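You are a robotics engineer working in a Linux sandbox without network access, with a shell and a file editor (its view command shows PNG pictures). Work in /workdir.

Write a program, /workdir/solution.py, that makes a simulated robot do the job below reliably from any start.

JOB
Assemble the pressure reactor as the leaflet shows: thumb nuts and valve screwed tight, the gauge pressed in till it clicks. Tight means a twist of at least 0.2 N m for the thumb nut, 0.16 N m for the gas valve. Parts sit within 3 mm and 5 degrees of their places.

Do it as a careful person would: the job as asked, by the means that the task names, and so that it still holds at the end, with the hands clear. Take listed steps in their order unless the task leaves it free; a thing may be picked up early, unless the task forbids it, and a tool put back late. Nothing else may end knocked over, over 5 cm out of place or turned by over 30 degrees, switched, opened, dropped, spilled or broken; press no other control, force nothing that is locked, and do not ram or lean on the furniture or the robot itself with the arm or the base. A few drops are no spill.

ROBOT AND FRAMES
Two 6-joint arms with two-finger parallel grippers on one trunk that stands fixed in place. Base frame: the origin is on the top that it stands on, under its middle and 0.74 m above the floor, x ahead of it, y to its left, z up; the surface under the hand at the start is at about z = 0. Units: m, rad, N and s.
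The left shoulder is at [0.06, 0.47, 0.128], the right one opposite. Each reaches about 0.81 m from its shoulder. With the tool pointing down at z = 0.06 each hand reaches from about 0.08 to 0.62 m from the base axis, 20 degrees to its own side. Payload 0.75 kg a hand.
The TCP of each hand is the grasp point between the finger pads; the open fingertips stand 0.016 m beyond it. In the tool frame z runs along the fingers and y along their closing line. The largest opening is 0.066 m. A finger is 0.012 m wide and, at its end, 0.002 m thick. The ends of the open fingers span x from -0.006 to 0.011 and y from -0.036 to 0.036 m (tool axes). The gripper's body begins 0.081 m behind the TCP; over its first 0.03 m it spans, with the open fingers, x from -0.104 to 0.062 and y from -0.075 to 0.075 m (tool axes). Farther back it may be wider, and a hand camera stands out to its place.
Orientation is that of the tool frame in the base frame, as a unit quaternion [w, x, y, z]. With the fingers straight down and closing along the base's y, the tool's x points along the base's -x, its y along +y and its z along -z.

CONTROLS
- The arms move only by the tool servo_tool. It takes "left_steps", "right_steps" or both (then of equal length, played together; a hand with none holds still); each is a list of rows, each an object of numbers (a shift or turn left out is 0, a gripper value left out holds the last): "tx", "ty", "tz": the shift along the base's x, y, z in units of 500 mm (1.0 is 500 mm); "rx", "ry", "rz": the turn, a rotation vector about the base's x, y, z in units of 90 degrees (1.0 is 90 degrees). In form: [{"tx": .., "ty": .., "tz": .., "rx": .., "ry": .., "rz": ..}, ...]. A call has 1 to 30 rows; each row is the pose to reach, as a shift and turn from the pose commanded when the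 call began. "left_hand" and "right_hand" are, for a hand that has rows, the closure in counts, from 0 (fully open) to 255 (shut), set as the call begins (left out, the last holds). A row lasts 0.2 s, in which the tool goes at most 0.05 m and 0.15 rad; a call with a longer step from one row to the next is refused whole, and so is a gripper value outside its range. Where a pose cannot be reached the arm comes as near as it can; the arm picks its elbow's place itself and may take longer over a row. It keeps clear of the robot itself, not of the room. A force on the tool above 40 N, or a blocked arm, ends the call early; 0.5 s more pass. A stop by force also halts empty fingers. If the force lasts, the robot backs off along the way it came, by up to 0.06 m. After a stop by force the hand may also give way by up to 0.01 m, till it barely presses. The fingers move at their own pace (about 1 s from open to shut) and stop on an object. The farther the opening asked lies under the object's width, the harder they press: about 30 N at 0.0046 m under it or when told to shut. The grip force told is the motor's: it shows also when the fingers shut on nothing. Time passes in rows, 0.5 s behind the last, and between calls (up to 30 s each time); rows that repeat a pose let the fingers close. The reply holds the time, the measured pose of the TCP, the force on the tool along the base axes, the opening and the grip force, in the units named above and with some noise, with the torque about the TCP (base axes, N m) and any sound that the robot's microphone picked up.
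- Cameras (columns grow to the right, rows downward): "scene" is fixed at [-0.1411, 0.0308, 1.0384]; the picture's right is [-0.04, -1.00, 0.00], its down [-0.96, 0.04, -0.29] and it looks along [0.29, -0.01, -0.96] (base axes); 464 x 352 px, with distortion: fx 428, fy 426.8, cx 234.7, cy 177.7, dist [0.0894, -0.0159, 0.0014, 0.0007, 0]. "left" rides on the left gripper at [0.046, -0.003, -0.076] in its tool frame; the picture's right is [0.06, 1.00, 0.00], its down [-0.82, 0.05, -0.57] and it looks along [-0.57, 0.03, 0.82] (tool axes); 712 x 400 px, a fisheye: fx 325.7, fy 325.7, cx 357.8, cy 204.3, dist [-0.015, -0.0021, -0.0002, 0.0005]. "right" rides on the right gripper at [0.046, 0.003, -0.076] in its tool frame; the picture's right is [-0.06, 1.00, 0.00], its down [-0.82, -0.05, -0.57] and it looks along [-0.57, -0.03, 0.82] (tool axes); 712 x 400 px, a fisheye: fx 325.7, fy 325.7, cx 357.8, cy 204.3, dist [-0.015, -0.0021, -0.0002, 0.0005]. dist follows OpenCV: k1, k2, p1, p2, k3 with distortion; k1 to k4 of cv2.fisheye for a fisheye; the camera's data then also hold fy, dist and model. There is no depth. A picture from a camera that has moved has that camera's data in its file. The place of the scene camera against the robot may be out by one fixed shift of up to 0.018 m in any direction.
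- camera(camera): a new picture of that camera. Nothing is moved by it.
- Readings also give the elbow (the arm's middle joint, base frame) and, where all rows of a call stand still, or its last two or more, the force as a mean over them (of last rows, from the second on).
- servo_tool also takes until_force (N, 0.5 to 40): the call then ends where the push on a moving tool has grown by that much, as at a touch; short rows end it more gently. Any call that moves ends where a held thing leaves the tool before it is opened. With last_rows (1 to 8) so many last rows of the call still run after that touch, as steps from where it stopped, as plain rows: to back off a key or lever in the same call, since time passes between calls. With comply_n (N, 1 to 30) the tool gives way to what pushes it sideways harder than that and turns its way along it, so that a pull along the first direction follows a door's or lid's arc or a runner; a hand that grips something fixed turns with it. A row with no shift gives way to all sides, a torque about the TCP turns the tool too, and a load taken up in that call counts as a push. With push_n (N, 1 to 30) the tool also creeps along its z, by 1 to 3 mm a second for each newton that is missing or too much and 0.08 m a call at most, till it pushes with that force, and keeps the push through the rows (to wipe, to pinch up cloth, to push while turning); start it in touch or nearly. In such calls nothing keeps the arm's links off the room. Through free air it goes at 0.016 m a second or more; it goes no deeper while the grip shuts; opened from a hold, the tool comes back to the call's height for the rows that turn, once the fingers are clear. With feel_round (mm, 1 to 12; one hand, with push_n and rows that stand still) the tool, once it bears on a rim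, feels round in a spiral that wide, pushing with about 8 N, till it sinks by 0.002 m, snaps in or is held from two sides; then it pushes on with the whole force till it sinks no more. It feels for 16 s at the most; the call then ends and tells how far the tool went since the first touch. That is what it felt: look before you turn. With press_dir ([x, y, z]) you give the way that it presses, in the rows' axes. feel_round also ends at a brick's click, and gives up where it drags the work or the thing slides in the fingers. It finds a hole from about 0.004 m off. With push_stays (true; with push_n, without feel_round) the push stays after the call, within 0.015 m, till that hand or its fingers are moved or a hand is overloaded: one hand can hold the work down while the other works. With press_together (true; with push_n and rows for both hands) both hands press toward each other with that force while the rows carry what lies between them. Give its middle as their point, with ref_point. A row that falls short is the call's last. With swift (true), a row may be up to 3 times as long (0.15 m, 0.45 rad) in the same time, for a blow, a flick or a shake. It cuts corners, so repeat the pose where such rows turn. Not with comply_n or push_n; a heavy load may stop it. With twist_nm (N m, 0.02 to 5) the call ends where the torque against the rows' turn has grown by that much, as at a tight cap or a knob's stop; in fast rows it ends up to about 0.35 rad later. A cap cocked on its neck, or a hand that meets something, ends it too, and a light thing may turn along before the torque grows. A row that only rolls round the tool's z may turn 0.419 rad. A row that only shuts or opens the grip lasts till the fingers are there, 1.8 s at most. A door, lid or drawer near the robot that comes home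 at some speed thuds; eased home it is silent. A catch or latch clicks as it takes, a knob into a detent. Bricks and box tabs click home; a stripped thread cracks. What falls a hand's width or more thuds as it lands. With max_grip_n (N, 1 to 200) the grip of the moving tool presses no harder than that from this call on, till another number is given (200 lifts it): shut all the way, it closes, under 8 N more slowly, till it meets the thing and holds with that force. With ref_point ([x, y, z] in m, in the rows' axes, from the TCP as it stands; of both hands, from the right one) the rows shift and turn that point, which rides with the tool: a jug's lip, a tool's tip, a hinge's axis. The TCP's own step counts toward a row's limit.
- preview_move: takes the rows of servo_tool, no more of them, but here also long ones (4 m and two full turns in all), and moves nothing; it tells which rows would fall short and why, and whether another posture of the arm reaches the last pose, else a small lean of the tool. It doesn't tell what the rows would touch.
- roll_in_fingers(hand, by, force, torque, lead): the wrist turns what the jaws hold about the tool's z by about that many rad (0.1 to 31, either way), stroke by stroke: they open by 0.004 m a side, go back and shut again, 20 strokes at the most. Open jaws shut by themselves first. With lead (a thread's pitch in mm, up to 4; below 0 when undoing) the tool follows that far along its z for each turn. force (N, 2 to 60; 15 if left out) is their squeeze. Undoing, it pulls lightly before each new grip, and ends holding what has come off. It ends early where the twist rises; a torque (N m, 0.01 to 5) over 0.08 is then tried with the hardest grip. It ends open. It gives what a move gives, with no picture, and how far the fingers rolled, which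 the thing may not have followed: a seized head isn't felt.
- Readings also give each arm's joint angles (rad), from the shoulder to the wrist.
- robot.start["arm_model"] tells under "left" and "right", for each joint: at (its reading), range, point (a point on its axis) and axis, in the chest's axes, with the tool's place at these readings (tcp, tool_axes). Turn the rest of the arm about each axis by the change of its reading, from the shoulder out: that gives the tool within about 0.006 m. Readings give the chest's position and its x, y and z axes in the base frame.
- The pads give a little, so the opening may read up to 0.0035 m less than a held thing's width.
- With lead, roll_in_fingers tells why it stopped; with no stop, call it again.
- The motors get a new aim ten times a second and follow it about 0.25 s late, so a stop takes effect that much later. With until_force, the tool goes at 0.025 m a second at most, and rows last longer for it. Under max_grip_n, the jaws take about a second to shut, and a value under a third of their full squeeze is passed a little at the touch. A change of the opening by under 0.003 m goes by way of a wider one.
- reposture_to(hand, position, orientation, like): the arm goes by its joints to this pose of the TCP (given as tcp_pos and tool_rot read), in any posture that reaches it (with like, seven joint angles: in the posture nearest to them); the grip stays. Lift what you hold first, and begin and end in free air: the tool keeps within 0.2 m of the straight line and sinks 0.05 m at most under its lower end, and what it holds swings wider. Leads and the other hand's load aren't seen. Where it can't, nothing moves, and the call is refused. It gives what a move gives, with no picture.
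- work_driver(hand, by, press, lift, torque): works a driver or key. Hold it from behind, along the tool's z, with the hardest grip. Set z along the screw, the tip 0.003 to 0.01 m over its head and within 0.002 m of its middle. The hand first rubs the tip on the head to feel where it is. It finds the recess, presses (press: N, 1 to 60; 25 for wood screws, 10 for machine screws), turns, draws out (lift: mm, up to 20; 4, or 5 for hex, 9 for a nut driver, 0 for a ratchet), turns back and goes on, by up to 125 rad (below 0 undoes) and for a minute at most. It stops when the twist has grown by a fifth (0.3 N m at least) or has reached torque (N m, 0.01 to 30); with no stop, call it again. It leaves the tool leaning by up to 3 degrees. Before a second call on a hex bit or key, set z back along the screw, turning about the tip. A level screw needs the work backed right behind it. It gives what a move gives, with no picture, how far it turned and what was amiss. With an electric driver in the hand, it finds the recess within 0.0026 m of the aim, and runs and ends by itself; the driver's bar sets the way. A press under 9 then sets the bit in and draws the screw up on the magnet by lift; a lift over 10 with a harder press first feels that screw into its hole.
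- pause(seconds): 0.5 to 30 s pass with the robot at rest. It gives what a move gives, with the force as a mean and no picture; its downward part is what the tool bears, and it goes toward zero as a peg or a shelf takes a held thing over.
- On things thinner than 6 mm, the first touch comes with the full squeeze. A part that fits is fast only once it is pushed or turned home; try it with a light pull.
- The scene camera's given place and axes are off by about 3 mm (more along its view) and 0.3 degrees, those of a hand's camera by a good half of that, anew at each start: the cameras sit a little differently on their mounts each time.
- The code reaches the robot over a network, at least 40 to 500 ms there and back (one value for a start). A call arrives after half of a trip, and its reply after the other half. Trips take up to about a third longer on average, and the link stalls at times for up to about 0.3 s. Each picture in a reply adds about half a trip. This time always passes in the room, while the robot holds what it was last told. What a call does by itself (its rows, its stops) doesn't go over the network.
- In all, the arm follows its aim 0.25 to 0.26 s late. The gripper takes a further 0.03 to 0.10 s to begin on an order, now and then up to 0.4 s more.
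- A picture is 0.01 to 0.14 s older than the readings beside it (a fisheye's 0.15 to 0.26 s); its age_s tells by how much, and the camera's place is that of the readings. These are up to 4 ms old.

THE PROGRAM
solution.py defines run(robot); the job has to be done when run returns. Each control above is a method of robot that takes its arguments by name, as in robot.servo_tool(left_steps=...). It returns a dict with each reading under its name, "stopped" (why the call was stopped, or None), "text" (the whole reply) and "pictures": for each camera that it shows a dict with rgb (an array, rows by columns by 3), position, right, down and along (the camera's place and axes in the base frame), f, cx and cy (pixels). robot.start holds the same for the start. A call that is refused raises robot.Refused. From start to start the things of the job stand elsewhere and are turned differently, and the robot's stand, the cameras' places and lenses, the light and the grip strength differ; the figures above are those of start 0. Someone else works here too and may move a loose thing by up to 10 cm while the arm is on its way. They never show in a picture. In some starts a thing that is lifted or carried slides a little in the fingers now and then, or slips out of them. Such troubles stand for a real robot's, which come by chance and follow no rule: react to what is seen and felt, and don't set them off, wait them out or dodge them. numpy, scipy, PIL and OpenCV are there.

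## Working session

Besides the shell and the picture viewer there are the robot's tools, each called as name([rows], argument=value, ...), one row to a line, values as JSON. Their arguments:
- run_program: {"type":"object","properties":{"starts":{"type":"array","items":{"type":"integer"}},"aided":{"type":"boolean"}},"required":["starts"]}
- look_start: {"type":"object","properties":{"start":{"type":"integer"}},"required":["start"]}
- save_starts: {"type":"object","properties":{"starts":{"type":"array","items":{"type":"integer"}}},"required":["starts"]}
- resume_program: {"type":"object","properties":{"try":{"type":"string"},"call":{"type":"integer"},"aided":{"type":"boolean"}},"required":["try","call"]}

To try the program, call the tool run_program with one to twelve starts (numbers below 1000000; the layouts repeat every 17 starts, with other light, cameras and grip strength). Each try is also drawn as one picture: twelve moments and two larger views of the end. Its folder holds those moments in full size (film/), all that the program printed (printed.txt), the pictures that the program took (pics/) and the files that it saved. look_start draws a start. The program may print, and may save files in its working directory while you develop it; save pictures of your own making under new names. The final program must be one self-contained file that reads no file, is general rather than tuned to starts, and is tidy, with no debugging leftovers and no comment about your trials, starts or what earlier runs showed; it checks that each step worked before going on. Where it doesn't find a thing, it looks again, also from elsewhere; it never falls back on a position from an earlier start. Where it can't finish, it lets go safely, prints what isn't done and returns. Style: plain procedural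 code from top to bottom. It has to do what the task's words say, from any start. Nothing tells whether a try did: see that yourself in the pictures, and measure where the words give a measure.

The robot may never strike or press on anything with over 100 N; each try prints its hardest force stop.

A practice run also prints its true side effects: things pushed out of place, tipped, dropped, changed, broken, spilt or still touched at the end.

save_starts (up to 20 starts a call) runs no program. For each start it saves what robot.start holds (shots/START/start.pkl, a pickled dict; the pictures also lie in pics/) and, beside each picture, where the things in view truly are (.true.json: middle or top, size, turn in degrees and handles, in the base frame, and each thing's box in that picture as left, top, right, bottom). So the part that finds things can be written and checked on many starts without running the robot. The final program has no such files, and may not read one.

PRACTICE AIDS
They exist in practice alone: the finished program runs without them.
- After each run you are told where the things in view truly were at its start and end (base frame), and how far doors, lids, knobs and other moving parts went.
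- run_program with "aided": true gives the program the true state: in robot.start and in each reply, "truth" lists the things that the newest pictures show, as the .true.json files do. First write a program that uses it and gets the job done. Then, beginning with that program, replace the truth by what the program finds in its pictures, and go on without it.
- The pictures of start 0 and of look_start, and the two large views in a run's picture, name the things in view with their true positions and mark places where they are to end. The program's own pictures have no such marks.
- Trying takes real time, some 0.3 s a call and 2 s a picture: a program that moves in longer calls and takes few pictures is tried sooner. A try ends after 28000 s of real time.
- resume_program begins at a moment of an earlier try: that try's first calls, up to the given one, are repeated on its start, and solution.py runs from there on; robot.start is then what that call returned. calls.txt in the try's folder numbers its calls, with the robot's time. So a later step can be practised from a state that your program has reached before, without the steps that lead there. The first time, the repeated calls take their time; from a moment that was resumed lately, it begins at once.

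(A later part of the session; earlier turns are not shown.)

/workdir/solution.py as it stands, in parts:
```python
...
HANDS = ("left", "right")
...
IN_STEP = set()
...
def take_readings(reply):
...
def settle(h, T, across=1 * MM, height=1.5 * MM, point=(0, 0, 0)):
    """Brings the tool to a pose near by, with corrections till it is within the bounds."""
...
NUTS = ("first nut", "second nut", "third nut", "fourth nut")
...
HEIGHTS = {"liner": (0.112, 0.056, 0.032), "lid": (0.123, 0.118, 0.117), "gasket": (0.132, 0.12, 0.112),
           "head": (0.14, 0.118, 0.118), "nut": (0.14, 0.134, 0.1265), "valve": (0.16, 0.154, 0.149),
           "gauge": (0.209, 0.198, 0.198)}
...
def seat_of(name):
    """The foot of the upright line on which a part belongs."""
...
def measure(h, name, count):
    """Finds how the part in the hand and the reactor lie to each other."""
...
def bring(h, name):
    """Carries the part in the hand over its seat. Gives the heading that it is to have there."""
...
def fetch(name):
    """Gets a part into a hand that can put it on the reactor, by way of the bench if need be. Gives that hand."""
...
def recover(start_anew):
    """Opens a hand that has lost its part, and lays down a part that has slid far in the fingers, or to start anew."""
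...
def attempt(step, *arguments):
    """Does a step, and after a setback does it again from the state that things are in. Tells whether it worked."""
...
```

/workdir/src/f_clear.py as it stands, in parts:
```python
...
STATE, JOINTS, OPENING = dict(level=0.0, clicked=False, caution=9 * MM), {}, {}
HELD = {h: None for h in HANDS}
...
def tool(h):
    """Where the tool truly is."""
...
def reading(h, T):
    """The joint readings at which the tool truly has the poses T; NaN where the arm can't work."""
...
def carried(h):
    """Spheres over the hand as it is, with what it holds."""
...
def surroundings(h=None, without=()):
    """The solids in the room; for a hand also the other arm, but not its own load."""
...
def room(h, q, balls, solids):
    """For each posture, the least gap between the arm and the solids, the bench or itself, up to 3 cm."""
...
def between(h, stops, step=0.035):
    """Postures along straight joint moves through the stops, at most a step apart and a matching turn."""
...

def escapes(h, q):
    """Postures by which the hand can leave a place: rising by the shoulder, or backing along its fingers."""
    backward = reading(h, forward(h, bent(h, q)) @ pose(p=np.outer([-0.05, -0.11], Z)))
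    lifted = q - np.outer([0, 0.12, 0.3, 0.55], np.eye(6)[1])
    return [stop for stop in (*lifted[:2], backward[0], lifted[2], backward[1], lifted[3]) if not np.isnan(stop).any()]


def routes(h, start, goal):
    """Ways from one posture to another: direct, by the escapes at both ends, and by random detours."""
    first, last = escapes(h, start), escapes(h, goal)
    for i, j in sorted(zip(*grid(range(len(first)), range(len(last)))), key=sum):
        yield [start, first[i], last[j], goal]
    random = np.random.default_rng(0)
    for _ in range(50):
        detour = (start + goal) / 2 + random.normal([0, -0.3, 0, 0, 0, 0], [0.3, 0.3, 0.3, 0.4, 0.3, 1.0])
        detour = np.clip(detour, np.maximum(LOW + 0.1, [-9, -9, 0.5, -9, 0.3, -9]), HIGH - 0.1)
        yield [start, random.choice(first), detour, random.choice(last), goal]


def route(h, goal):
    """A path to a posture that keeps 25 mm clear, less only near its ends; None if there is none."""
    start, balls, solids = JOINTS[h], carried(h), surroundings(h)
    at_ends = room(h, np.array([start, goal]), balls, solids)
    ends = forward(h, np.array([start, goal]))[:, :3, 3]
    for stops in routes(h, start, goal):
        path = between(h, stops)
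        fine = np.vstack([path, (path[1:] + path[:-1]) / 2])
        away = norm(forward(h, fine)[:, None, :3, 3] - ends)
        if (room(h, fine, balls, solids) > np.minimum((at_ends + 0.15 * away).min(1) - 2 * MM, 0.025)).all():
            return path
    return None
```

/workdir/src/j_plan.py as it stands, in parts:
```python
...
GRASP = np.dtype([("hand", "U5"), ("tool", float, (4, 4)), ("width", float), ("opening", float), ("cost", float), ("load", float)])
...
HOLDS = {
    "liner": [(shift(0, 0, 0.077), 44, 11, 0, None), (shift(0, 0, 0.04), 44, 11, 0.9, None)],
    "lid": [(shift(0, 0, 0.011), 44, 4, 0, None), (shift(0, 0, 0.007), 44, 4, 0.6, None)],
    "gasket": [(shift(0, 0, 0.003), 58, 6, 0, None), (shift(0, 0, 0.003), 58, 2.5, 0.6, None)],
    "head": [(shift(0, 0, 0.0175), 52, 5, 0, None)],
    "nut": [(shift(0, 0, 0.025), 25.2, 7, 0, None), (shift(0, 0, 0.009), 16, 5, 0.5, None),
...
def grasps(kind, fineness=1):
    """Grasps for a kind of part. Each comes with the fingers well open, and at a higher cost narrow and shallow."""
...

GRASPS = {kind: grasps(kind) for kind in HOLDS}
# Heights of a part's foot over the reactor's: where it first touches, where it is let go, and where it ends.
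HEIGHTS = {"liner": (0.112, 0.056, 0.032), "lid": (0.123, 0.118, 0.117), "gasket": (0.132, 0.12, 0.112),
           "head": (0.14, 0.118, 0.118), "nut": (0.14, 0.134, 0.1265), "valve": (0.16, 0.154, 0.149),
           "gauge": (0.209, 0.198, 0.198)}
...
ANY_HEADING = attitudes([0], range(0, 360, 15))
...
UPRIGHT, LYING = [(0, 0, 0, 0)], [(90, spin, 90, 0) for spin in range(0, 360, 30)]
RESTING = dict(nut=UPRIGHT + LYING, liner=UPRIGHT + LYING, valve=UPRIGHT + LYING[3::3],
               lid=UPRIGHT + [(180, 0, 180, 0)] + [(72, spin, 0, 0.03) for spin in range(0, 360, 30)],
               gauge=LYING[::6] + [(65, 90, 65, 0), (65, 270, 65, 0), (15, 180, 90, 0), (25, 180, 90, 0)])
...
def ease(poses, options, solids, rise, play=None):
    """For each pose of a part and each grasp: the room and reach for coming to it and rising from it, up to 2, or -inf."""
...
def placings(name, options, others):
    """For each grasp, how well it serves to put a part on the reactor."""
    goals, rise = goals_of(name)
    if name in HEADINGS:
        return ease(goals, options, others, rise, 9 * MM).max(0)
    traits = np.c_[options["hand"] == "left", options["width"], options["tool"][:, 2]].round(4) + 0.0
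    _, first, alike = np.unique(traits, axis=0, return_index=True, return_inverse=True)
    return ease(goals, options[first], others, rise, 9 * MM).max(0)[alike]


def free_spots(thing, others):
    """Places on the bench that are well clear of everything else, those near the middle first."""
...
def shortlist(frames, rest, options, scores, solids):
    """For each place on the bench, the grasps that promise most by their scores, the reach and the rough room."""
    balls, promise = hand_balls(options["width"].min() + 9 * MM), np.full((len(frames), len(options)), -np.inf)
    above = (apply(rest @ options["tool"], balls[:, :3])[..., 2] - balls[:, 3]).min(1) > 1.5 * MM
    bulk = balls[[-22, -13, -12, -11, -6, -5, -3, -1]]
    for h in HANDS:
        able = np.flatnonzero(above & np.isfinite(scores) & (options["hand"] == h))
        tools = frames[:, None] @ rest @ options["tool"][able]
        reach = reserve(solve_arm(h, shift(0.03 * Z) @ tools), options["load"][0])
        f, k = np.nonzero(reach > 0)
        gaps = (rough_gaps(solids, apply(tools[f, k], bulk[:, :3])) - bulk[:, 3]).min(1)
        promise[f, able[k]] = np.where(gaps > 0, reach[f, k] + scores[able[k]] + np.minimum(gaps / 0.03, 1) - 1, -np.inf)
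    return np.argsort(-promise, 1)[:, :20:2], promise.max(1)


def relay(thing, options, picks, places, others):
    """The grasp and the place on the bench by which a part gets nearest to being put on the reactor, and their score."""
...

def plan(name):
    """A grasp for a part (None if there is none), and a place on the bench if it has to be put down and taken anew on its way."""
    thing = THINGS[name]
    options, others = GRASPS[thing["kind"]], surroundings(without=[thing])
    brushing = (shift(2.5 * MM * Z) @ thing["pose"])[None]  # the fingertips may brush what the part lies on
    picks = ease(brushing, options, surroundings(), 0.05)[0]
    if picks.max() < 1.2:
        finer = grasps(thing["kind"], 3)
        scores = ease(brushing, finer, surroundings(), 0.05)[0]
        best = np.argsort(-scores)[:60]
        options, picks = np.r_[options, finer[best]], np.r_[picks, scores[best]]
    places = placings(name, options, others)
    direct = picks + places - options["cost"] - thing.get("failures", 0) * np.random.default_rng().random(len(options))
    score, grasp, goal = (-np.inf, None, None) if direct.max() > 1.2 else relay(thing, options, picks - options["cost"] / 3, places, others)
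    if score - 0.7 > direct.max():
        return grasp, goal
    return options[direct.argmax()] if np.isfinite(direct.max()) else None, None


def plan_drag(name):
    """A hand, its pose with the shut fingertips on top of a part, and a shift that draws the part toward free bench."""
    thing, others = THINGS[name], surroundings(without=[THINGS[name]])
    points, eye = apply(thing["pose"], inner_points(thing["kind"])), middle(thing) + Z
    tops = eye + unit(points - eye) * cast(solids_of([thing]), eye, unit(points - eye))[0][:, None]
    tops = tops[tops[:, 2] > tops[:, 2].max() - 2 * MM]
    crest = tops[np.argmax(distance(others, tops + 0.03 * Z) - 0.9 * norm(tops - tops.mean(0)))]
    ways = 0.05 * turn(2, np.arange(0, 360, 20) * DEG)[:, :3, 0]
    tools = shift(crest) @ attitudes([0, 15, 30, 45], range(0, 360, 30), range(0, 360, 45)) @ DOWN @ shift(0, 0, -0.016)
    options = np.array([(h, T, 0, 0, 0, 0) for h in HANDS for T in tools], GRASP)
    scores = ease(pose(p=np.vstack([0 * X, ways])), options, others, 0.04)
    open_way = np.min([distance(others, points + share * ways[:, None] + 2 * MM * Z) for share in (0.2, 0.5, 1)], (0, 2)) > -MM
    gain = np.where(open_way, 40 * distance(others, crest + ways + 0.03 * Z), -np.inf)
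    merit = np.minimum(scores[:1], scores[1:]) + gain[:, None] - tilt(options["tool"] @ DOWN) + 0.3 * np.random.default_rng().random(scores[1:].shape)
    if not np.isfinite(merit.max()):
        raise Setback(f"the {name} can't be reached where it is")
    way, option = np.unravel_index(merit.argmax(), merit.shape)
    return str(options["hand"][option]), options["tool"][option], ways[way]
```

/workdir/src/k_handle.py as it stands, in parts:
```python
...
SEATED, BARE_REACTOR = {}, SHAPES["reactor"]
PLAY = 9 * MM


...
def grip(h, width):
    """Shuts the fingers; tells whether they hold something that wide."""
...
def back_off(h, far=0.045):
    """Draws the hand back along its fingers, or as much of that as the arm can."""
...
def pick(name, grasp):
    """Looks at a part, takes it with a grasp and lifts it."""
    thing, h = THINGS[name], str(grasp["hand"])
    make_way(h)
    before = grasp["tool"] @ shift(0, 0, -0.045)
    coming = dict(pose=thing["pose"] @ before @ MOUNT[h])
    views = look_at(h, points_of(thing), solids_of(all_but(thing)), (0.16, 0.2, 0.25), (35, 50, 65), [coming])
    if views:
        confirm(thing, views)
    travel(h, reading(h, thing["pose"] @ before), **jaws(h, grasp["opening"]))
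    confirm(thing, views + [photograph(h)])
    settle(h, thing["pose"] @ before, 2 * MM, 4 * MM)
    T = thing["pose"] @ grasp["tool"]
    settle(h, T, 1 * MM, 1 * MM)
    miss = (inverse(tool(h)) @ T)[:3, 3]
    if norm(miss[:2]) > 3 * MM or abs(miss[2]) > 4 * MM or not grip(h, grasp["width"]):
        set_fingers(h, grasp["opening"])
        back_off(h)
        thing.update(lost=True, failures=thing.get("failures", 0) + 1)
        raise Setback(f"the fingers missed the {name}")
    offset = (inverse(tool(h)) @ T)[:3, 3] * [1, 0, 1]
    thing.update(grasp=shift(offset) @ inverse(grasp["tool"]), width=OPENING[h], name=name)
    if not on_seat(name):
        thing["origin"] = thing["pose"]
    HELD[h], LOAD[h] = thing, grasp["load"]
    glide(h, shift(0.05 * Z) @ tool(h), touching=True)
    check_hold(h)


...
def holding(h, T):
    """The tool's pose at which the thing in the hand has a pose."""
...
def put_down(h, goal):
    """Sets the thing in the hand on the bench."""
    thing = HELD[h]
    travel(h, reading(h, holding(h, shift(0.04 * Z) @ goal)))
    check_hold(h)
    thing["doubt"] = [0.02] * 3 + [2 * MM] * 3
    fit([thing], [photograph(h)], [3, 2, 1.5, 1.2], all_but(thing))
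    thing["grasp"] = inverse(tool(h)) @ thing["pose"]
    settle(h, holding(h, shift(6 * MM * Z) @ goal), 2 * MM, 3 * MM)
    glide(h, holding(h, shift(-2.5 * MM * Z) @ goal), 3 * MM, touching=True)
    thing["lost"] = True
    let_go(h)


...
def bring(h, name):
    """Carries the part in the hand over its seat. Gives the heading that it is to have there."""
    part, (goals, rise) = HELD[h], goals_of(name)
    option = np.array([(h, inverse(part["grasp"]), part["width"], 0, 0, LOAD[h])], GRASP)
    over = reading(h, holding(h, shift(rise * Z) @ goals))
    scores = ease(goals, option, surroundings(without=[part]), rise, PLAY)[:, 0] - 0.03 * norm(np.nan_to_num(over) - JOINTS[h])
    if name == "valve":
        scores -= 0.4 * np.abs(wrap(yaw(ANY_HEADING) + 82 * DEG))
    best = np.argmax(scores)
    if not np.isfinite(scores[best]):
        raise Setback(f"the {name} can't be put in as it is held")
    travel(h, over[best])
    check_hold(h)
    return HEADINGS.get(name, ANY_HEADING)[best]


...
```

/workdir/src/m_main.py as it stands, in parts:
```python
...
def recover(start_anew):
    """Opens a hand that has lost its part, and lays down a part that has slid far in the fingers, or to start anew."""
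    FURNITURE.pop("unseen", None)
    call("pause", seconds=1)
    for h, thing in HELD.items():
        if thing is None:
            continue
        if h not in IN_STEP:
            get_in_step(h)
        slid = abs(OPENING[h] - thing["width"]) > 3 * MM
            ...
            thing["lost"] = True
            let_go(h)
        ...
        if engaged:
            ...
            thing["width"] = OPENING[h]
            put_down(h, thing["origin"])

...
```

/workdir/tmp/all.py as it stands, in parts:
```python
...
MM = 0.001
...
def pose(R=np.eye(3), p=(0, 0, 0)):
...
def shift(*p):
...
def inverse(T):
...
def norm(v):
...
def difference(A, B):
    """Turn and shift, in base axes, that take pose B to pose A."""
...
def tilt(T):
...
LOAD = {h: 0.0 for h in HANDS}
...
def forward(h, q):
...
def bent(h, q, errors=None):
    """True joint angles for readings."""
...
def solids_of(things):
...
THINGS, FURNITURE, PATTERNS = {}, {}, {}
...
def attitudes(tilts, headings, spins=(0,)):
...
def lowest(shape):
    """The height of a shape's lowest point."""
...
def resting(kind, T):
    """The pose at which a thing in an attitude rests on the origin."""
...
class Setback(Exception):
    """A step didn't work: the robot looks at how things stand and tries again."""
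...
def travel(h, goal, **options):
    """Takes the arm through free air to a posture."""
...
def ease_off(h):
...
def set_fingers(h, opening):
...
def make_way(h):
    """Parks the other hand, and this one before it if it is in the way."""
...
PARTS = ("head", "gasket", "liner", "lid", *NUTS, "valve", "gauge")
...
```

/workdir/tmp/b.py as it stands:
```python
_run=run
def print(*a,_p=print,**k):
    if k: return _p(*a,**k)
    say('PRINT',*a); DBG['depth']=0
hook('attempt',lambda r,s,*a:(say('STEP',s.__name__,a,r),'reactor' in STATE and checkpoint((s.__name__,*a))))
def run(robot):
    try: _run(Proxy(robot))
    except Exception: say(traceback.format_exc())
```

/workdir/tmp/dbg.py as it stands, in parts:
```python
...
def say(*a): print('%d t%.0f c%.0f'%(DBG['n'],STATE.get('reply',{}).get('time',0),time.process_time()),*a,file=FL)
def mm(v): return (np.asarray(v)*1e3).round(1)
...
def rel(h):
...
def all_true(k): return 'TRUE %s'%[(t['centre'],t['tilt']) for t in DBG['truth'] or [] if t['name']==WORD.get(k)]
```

```bash
cd /workdir && python3 - <<'E'
s=open('src/f_clear.py').read()
old=s[s.index("def escapes"):s.index("def routes")]
s=s.replace(old,'''def escapes(h, q):
    """Postures by which the hand can leave a place: rising by the shoulder, backing along its fingers or rising straight."""
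    T = forward(h, bent(h, q))
    backward, upward = reading(h, T @ pose(p=np.outer([-0.05, -0.11], Z))), reading(h, shift(0.12 * Z) @ T)
    lifted = q - np.outer([0, 0.12, 0.3, 0.55], np.eye(6)[1])
    return [stop for stop in (*lifted[:2], backward[0], lifted[2], upward, backward[1], lifted[3]) if not np.isnan(stop).any()]


''')
old=s[s.index("def route(h"):]
s=s.replace(old,'''def route(h, goal):
    """A path to a posture that keeps 25 mm clear, or at least 10 mm, and less only near its ends; None if there is none."""
    start, balls, solids = JOINTS[h], carried(h), surroundings(h)
    at_ends = room(h, np.array([start, goal]), balls, solids)
    ends, best, widest = forward(h, np.array([start, goal]))[:, :3, 3], None, 10 * MM
    for stops in routes(h, start, goal):
        path = between(h, stops)
        fine = np.vstack([path, (path[1:] + path[:-1]) / 2])
        gaps, away = room(h, fine, balls, solids), norm(forward(h, fine)[:, None, :3, 3] - ends)
        width = gaps[gaps < (at_ends + 0.15 * away).min(1) - 2 * MM].min(initial=1)
        if width > 25 * MM:
            return path
        if width > widest + MM:
            best, widest = path, width
    return best
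''')
open('src/f_clear.py','w').write(s)

s=open('src/j_plan.py').read()
old=s[s.index("def plan(name)"):s.index("def plan_drag")]
s=s.replace(old,'''def pickings(name, options):
    """For each grasp, how well it serves to take a part from where it lies; those like earlier tries count less."""
    thing = THINGS[name]
    afloat = lowest(solids_of([thing])) - STATE["level"]
    brushing = 2 * MM - afloat * (afloat < 7 * MM)  # the fingertips may brush what the part lies on
    scores = ease((shift(brushing * Z) @ thing["pose"])[None], options, surroundings(), 0.05)[0]
    for T in TRIED[name]:
        scores -= 0.7 * np.exp(-norm(difference(thing["pose"] @ options["tool"], T) / np.repeat([0.5, 0.025], 3)) ** 2)
    return scores


def plan(name):
    """A grasp for a part (None if there is none), and a place on the bench if it has to be put down and taken anew on its way."""
    thing = THINGS[name]
    options, others = GRASPS[thing["kind"]], surroundings(without=[thing])
    picks = pickings(name, options)
    if picks.max() < 1.2:
        finer = grasps(thing["kind"], 3)
        scores = pickings(name, finer)
        best = np.argsort(-scores)[:60]
        options, picks = np.r_[options, finer[best]], np.r_[picks, scores[best]]
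    places = placings(name, options, others)
    direct = picks + places - options["cost"]
    score, grasp, goal = (-np.inf, None, None) if direct.max() > 1.2 else relay(thing, options, picks - options["cost"] / 3, places, others)
    if score - 0.7 > direct.max():
        return grasp, goal
    return options[direct.argmax()] if np.isfinite(direct.max()) else None, None


def as_held(h):
    """The grasp that a hand has now, as the only option."""
    return np.array([(h, inverse(HELD[h]["grasp"]), HELD[h]["width"], 0, 0, LOAD[h])], GRASP)


def place_for(h):
    """A pose on the bench at which a hand can let go of what it holds, if possible the one that it came from."""
    thing, others = HELD[h], surroundings(without=[HELD[h]])
    frames = (pose(p=free_spots(thing, others))[:, None] @ ANY_HEADING).reshape(-1, 4, 4)
    ways = [way for way in RESTING.get(thing["kind"], UPRIGHT) if way[0] == way[2]]
    goals = np.vstack([thing["origin"][None], *[frames @ resting(thing["kind"], attitudes([lean], [0], [spin])[0]) for lean, spin, _, _ in ways]])
    scores = ease(shift(2 * MM * Z) @ goals, as_held(h), others, 0.04, PLAY)[:, 0]
    scores += 0.3 * np.random.default_rng().random(len(goals)) - 0.3 * tilt(goals) + 1.5 * (np.arange(len(goals)) == 0) * thing["returnable"]
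    return goals[scores.argmax()]


''')
s=s.replace('''GRASPS = {kind: grasps(kind) for kind in HOLDS}
''','''GRASPS = {kind: grasps(kind) for kind in HOLDS}
TRIED = {name: [] for name in PARTS}
PLAY = 9 * MM
''')
s=s.replace("others, rise, 9 * MM)","others, rise, PLAY)").replace('.min() + 9 * MM)','.min() + PLAY)')
# simpler: origin is a list that is empty for a part taken from its seat
s=s.replace('''    goals = np.vstack([thing["origin"][None], *[frames @ resting(thing["kind"], attitudes([lean], [0], [spin])[0]) for lean, spin, _, _ in ways]])
    scores = ease(shift(2 * MM * Z) @ goals, as_held(h), others, 0.04, PLAY)[:, 0]
    scores += 0.3 * np.random.default_rng().random(len(goals)) - 0.3 * tilt(goals) + 1.5 * (np.arange(len(goals)) == 0) * thing["returnable"]
    return goals[scores.argmax()]
''','''    rests = [resting(thing["kind"], attitudes([lean], [0], [spin])[0]) for lean, spin, _, _ in ways]
    goals = np.vstack([thing["origin"][None], *[frames @ rest for rest in rests]])
    scores = ease(shift(2 * MM * Z) @ goals, as_held(h), others, 0.04, PLAY)[:, 0] - 0.3 * tilt(goals)
    scores[0] += 1.2 if goals[0, 2, 3] < 0.08 else -np.inf
    return goals[np.argmax(scores + 0.6 * np.random.default_rng().random(len(goals)) * (np.arange(len(goals)) > 0))]
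''')
open('src/j_plan.py','w').write(s)

s=open('src/k_handle.py').read()
s=s.replace("PLAY = 9 * MM\n","")
s=s.replace('''    thing, h = THINGS[name], str(grasp["hand"])
    make_way(h)
''','''    thing, h = THINGS[name], str(grasp["hand"])
    TRIED[name].append(thing["pose"] @ grasp["tool"])
    make_way(h)
''')
old=s[s.index('''    miss = (inverse(tool(h)) @ T)[:3, 3]'''):s.index('''    HELD[h], LOAD[h] = thing, grasp["load"]''')]
s=s.replace(old,'''    if norm(np.array(STATE["reply"][h + "_contact_force"])) > 12:
        ease_off(h)
    if (np.abs((inverse(tool(h)) @ T)[:3, 3]) > np.array([4.5, 3.5, 5.5]) * MM).any() or not grip(h, grasp["width"]):
        set_fingers(h, grasp["opening"])
        back_off(h)
        thing["lost"] = True
        raise Setback(f"the fingers missed the {name}")
    offset = (inverse(tool(h)) @ T)[:3, 3] * [1, 0, 1]
    thing.update(grasp=shift(offset) @ inverse(grasp["tool"]), width=OPENING[h], name=name, origin=thing["pose"])
''')
s=s.replace('''    thing = HELD[h]
    travel(h, reading(h, holding(h, shift(0.04 * Z) @ goal)))''','''    thing = HELD[h]
    make_way(h)
    travel(h, reading(h, holding(h, shift(0.04 * Z) @ goal)))''')
old=s[s.index('''    option = np.array([(h, inverse(part["grasp"])'''):s.index('''    if name == "valve":\n        scores -=''')]
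s=s.replace(old,'''    over, others = reading(h, holding(h, shift(rise * Z) @ goals)), surroundings(without=[part])
    tight = ease(shift(3 * MM * Z) @ goals, as_held(h), others, rise - 3 * MM, 4 * MM) - 2
    scores = np.maximum(ease(goals, as_held(h), others, rise, PLAY), tight)[:, 0] - 0.03 * norm(np.nan_to_num(over) - JOINTS[h])
''')
open('src/k_handle.py','w').write(s)
s=open('src/m_main.py').read()
s=s.replace('put_down(h, thing["origin"])','put_down(h, place_for(h))')
open('src/m_main.py','w').write(s)
E
export OMP_NUM_THREADS=1 OPENBLAS_NUM_THREADS=1; python3 tmp/t31.py | tail -1 | tail -c 100; (python3 tmp/t5.py 102 103 104 105 106 107 108 109 110 & python3 tmp/t5.py 111 112 113 114 115 116 117 118; wait) 2>&1 | cut -c1-330
```

```text
7 30 2 19.1 24.6 [ 50. 150.] | 38 39 2 18.3 25.0 [ 55. 149.] | 39 23 2 18.3 25.0 [ 55. 149.] | True
111 9 lin l44/11 | lid l44/11 | gas l58/11 | hea l52/11 | nut r25/11 | nut r25/0 | nut r25/0 | nut[88] r25/59 | val[89] r18/35 | gau r21/24 cpu 17
102 0 lin l44/24 | lid l44/35 | gas l58/11 | hea l52/24 | nut r25/0 | nut l25/24 | nut r25/0 | nut r25/0 | val r25/0 | gau[62] r21/48 RELAY [ 68. -12.] lean 42 16 cpu 6 | gau[65] l21/36 cpu 23
112 10 lin r44/11 | lid l44/24 | gas l58/24 | hea l52/35 | nut r25/11 | nut r25/0 | nut r25/36 | nut l25/36 | val r25/11 | gau r21/11 cpu 17
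103 1 lin l44/11 | lid l44/11 | gas l58/0 | hea l52/11 | nut r25/11 | nut r25/11 | nut r25/0 | nut r25/11 | val r25/11 | gau r21/24 cpu 16
113 11 lin l44/0 | lid l44/11 | gas l58/0 | hea l52/0 | nut r25/24 | nut[73] r25/47 | nut[89] r25/48 | nut r25/11 | val r25/11 | gau l49/18 cpu 18
104 2 lin l44/0 | lid l44/0 | gas l58/0 | hea l52/0 | nut l25/11 | nut l25/11 | nut r25/24 | nut l25/11 | val r25/24 | gau l21/60 cpu 16
105 3 lin l44/36 | lid l44/24 | gas l58/24 | hea l52/35 | nut r25/11 | nut r25/0 | nut r25/0 | nut r25/0 | val[56] r25/11 | gau r21/11 cpu 15
114 12 lin l44/11 | lid l44/0 | gas l58/0 | hea l52/0 | nut r25/11 | nut r25/0 | nut r25/0 | nut r25/24 | val r25/11 | gau[108] l49/78 RELAY [428. 307.] lean 33 11 cpu 4 | gau[90] l49/58 cpu 23
106 4 lin l44/0 | lid l44/0 | gas l58/0 | hea l52/0 | nut r25/36 | nut l25/0 | nut l25/11 | nut l25/11 | val l18/24 | gau l21/11 cpu 17
115 13 lin l44/36 | lid l44/24 | gas l58/24 | hea l52/35 | nut l25/35 | nut l25/36 | nut r25/0 | nut l25/24 | val r25/11 | gau r49/34 cpu 17
107 5 lin l44/11 | lid l44/0 | gas l58/0 | hea l52/11 | nut r25/11 | nut r25/11 | nut r25/0 | nut r25/11 | val r18/24 | gau r49/16 cpu 18
116 14 lin l44/24 | lid l44/11 | gas l58/11 | hea l52/24 | nut r25/0 | nut r25/0 | nut r25/0 | nut r25/0 | val r25/11 | gau[125] r49/130 RELAY [ 123. -125.] lean 45 48 cpu 2 | gau[90] r49/68 RELAY [ 57. -61.] lean 48 42 cpu 4 | gau[65] r21/11 cpu 24
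108 6 lin l44/24 | lid r44/11 | gas l58/11 | hea l52/24 | nut r25/0 | nut[178] r16/144 RELAY [  56. -106.] lean 36 54 cpu 8 | nut[90] r25/83 | nut r25/0 | nut r25/0 | val r18/11 | gau r21/11 cpu 25
117 15 lin l44/24 | lid l44/11 | gas l58/11 | hea l52/24 | nut r25/24 | nut r25/0 | nut r25/11 | nut[88] r25/72 | val r25/11 | gau[88] r49/54 RELAY [  92. -137.] lean 34 69 cpu 4 | gau[14] r49/23 cpu 21
109 7 lin l44/24 | lid l44/11 | gas r58/11 | hea l52/35 | nut r25/11 | nut r25/0 | nut r25/0 | nut r25/0 | val r25/0 | gau r21/11 cpu 17
118 16 lin l44/11 | lid l44/24 | gas l58/0 | hea l52/0 | nut r25/11 | nut l25/11 | nut r25/0 | nut r25/11 | val r18/11 | gau[87] r49/53 cpu 16
110 8 lin l44/11 | lid l44/24 | gas l58/11 | hea l52/11 | nut l25/11 | nut r25/0 | nut[73] r25/48 | nut r25/11 | val r25/11 | gau r21/24 cpu 14
```

```bash
cd /workdir && cat > tmp/p.py <<'E'
START=int(os.getcwd().split('start')[-1]); RND=np.random.default_rng(START)
def show_it(name):
    h=next((h for h in HANDS if HELD[h]),None) or fetch(name)
    STATE['hand']=h; part=HELD[h]; heading=bring(h,name)
    settle(h, holding(h, seat_of(name) @ heading @ shift((HEIGHTS[part['kind']][0]+16*MM) * Z)), 1.5 * MM, 2.5 * MM, part["grasp"][:3, 3])
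    measure(h,name,2); say('SHOWN',name,rel(h),all_true(part['kind']))
def lose_it(name):
    h=STATE['hand']
    if not HELD[h]: return
    make_way(h)
    if RND.random()<.15: return put_down(h,place_for(h))
    for _ in range(30):
        a=RND.random(); p=(1-a)*HELD[h]['origin'][:3,3]+a*seat_of(name)[:3,3]+RND.normal(0,.02,3); p[2]=RND.uniform(.05,.16)
        T=holding(h,shift(p-HELD[h]['pose'][:3,3])@HELD[h]['pose']); q=reading(h,T)
        if room(h,q[None],carried(h),surroundings(h))[0]>.02: break
    travel(h,q); say('SABOTAGE',name,mm(HELD[h]['pose'][:3,3])); set_fingers(h,OPENING[h]+.012); set_fingers(h,0); IN_STEP.clear(); recover(False)
def run(robot):
    STATE["robot"] = robot
    take_readings(robot.start); attempt(get_ready)
    odd=lambda n:tilt(THINGS[n]['pose']) if n in THINGS else 0
    first='gauge' if START%17 in(0,14,12,15,16,1) else max(PARTS,key=odd)
    rest=list(RND.permutation(['gauge','valve',max(NUTS,key=odd),'lid','liner','gasket']))
    for name in [first,first]+[str(n) for n in rest for _ in range(2) if n!=first]:
        if STATE['reply']['time']>800: break
        if attempt(show_it,name): attempt(lose_it,name)
        else: attempt(recover,True)
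    attempt(recover,True); attempt(clear_hands)
E
cat src/*.py tmp/dbg.py tmp/p.py tmp/b.py > solution.py; python3 -c "import ast;ast.parse(open('solution.py').read())"; python3 -m pyflakes solution.py 2>/dev/null | head
```

```text
(no output)
```

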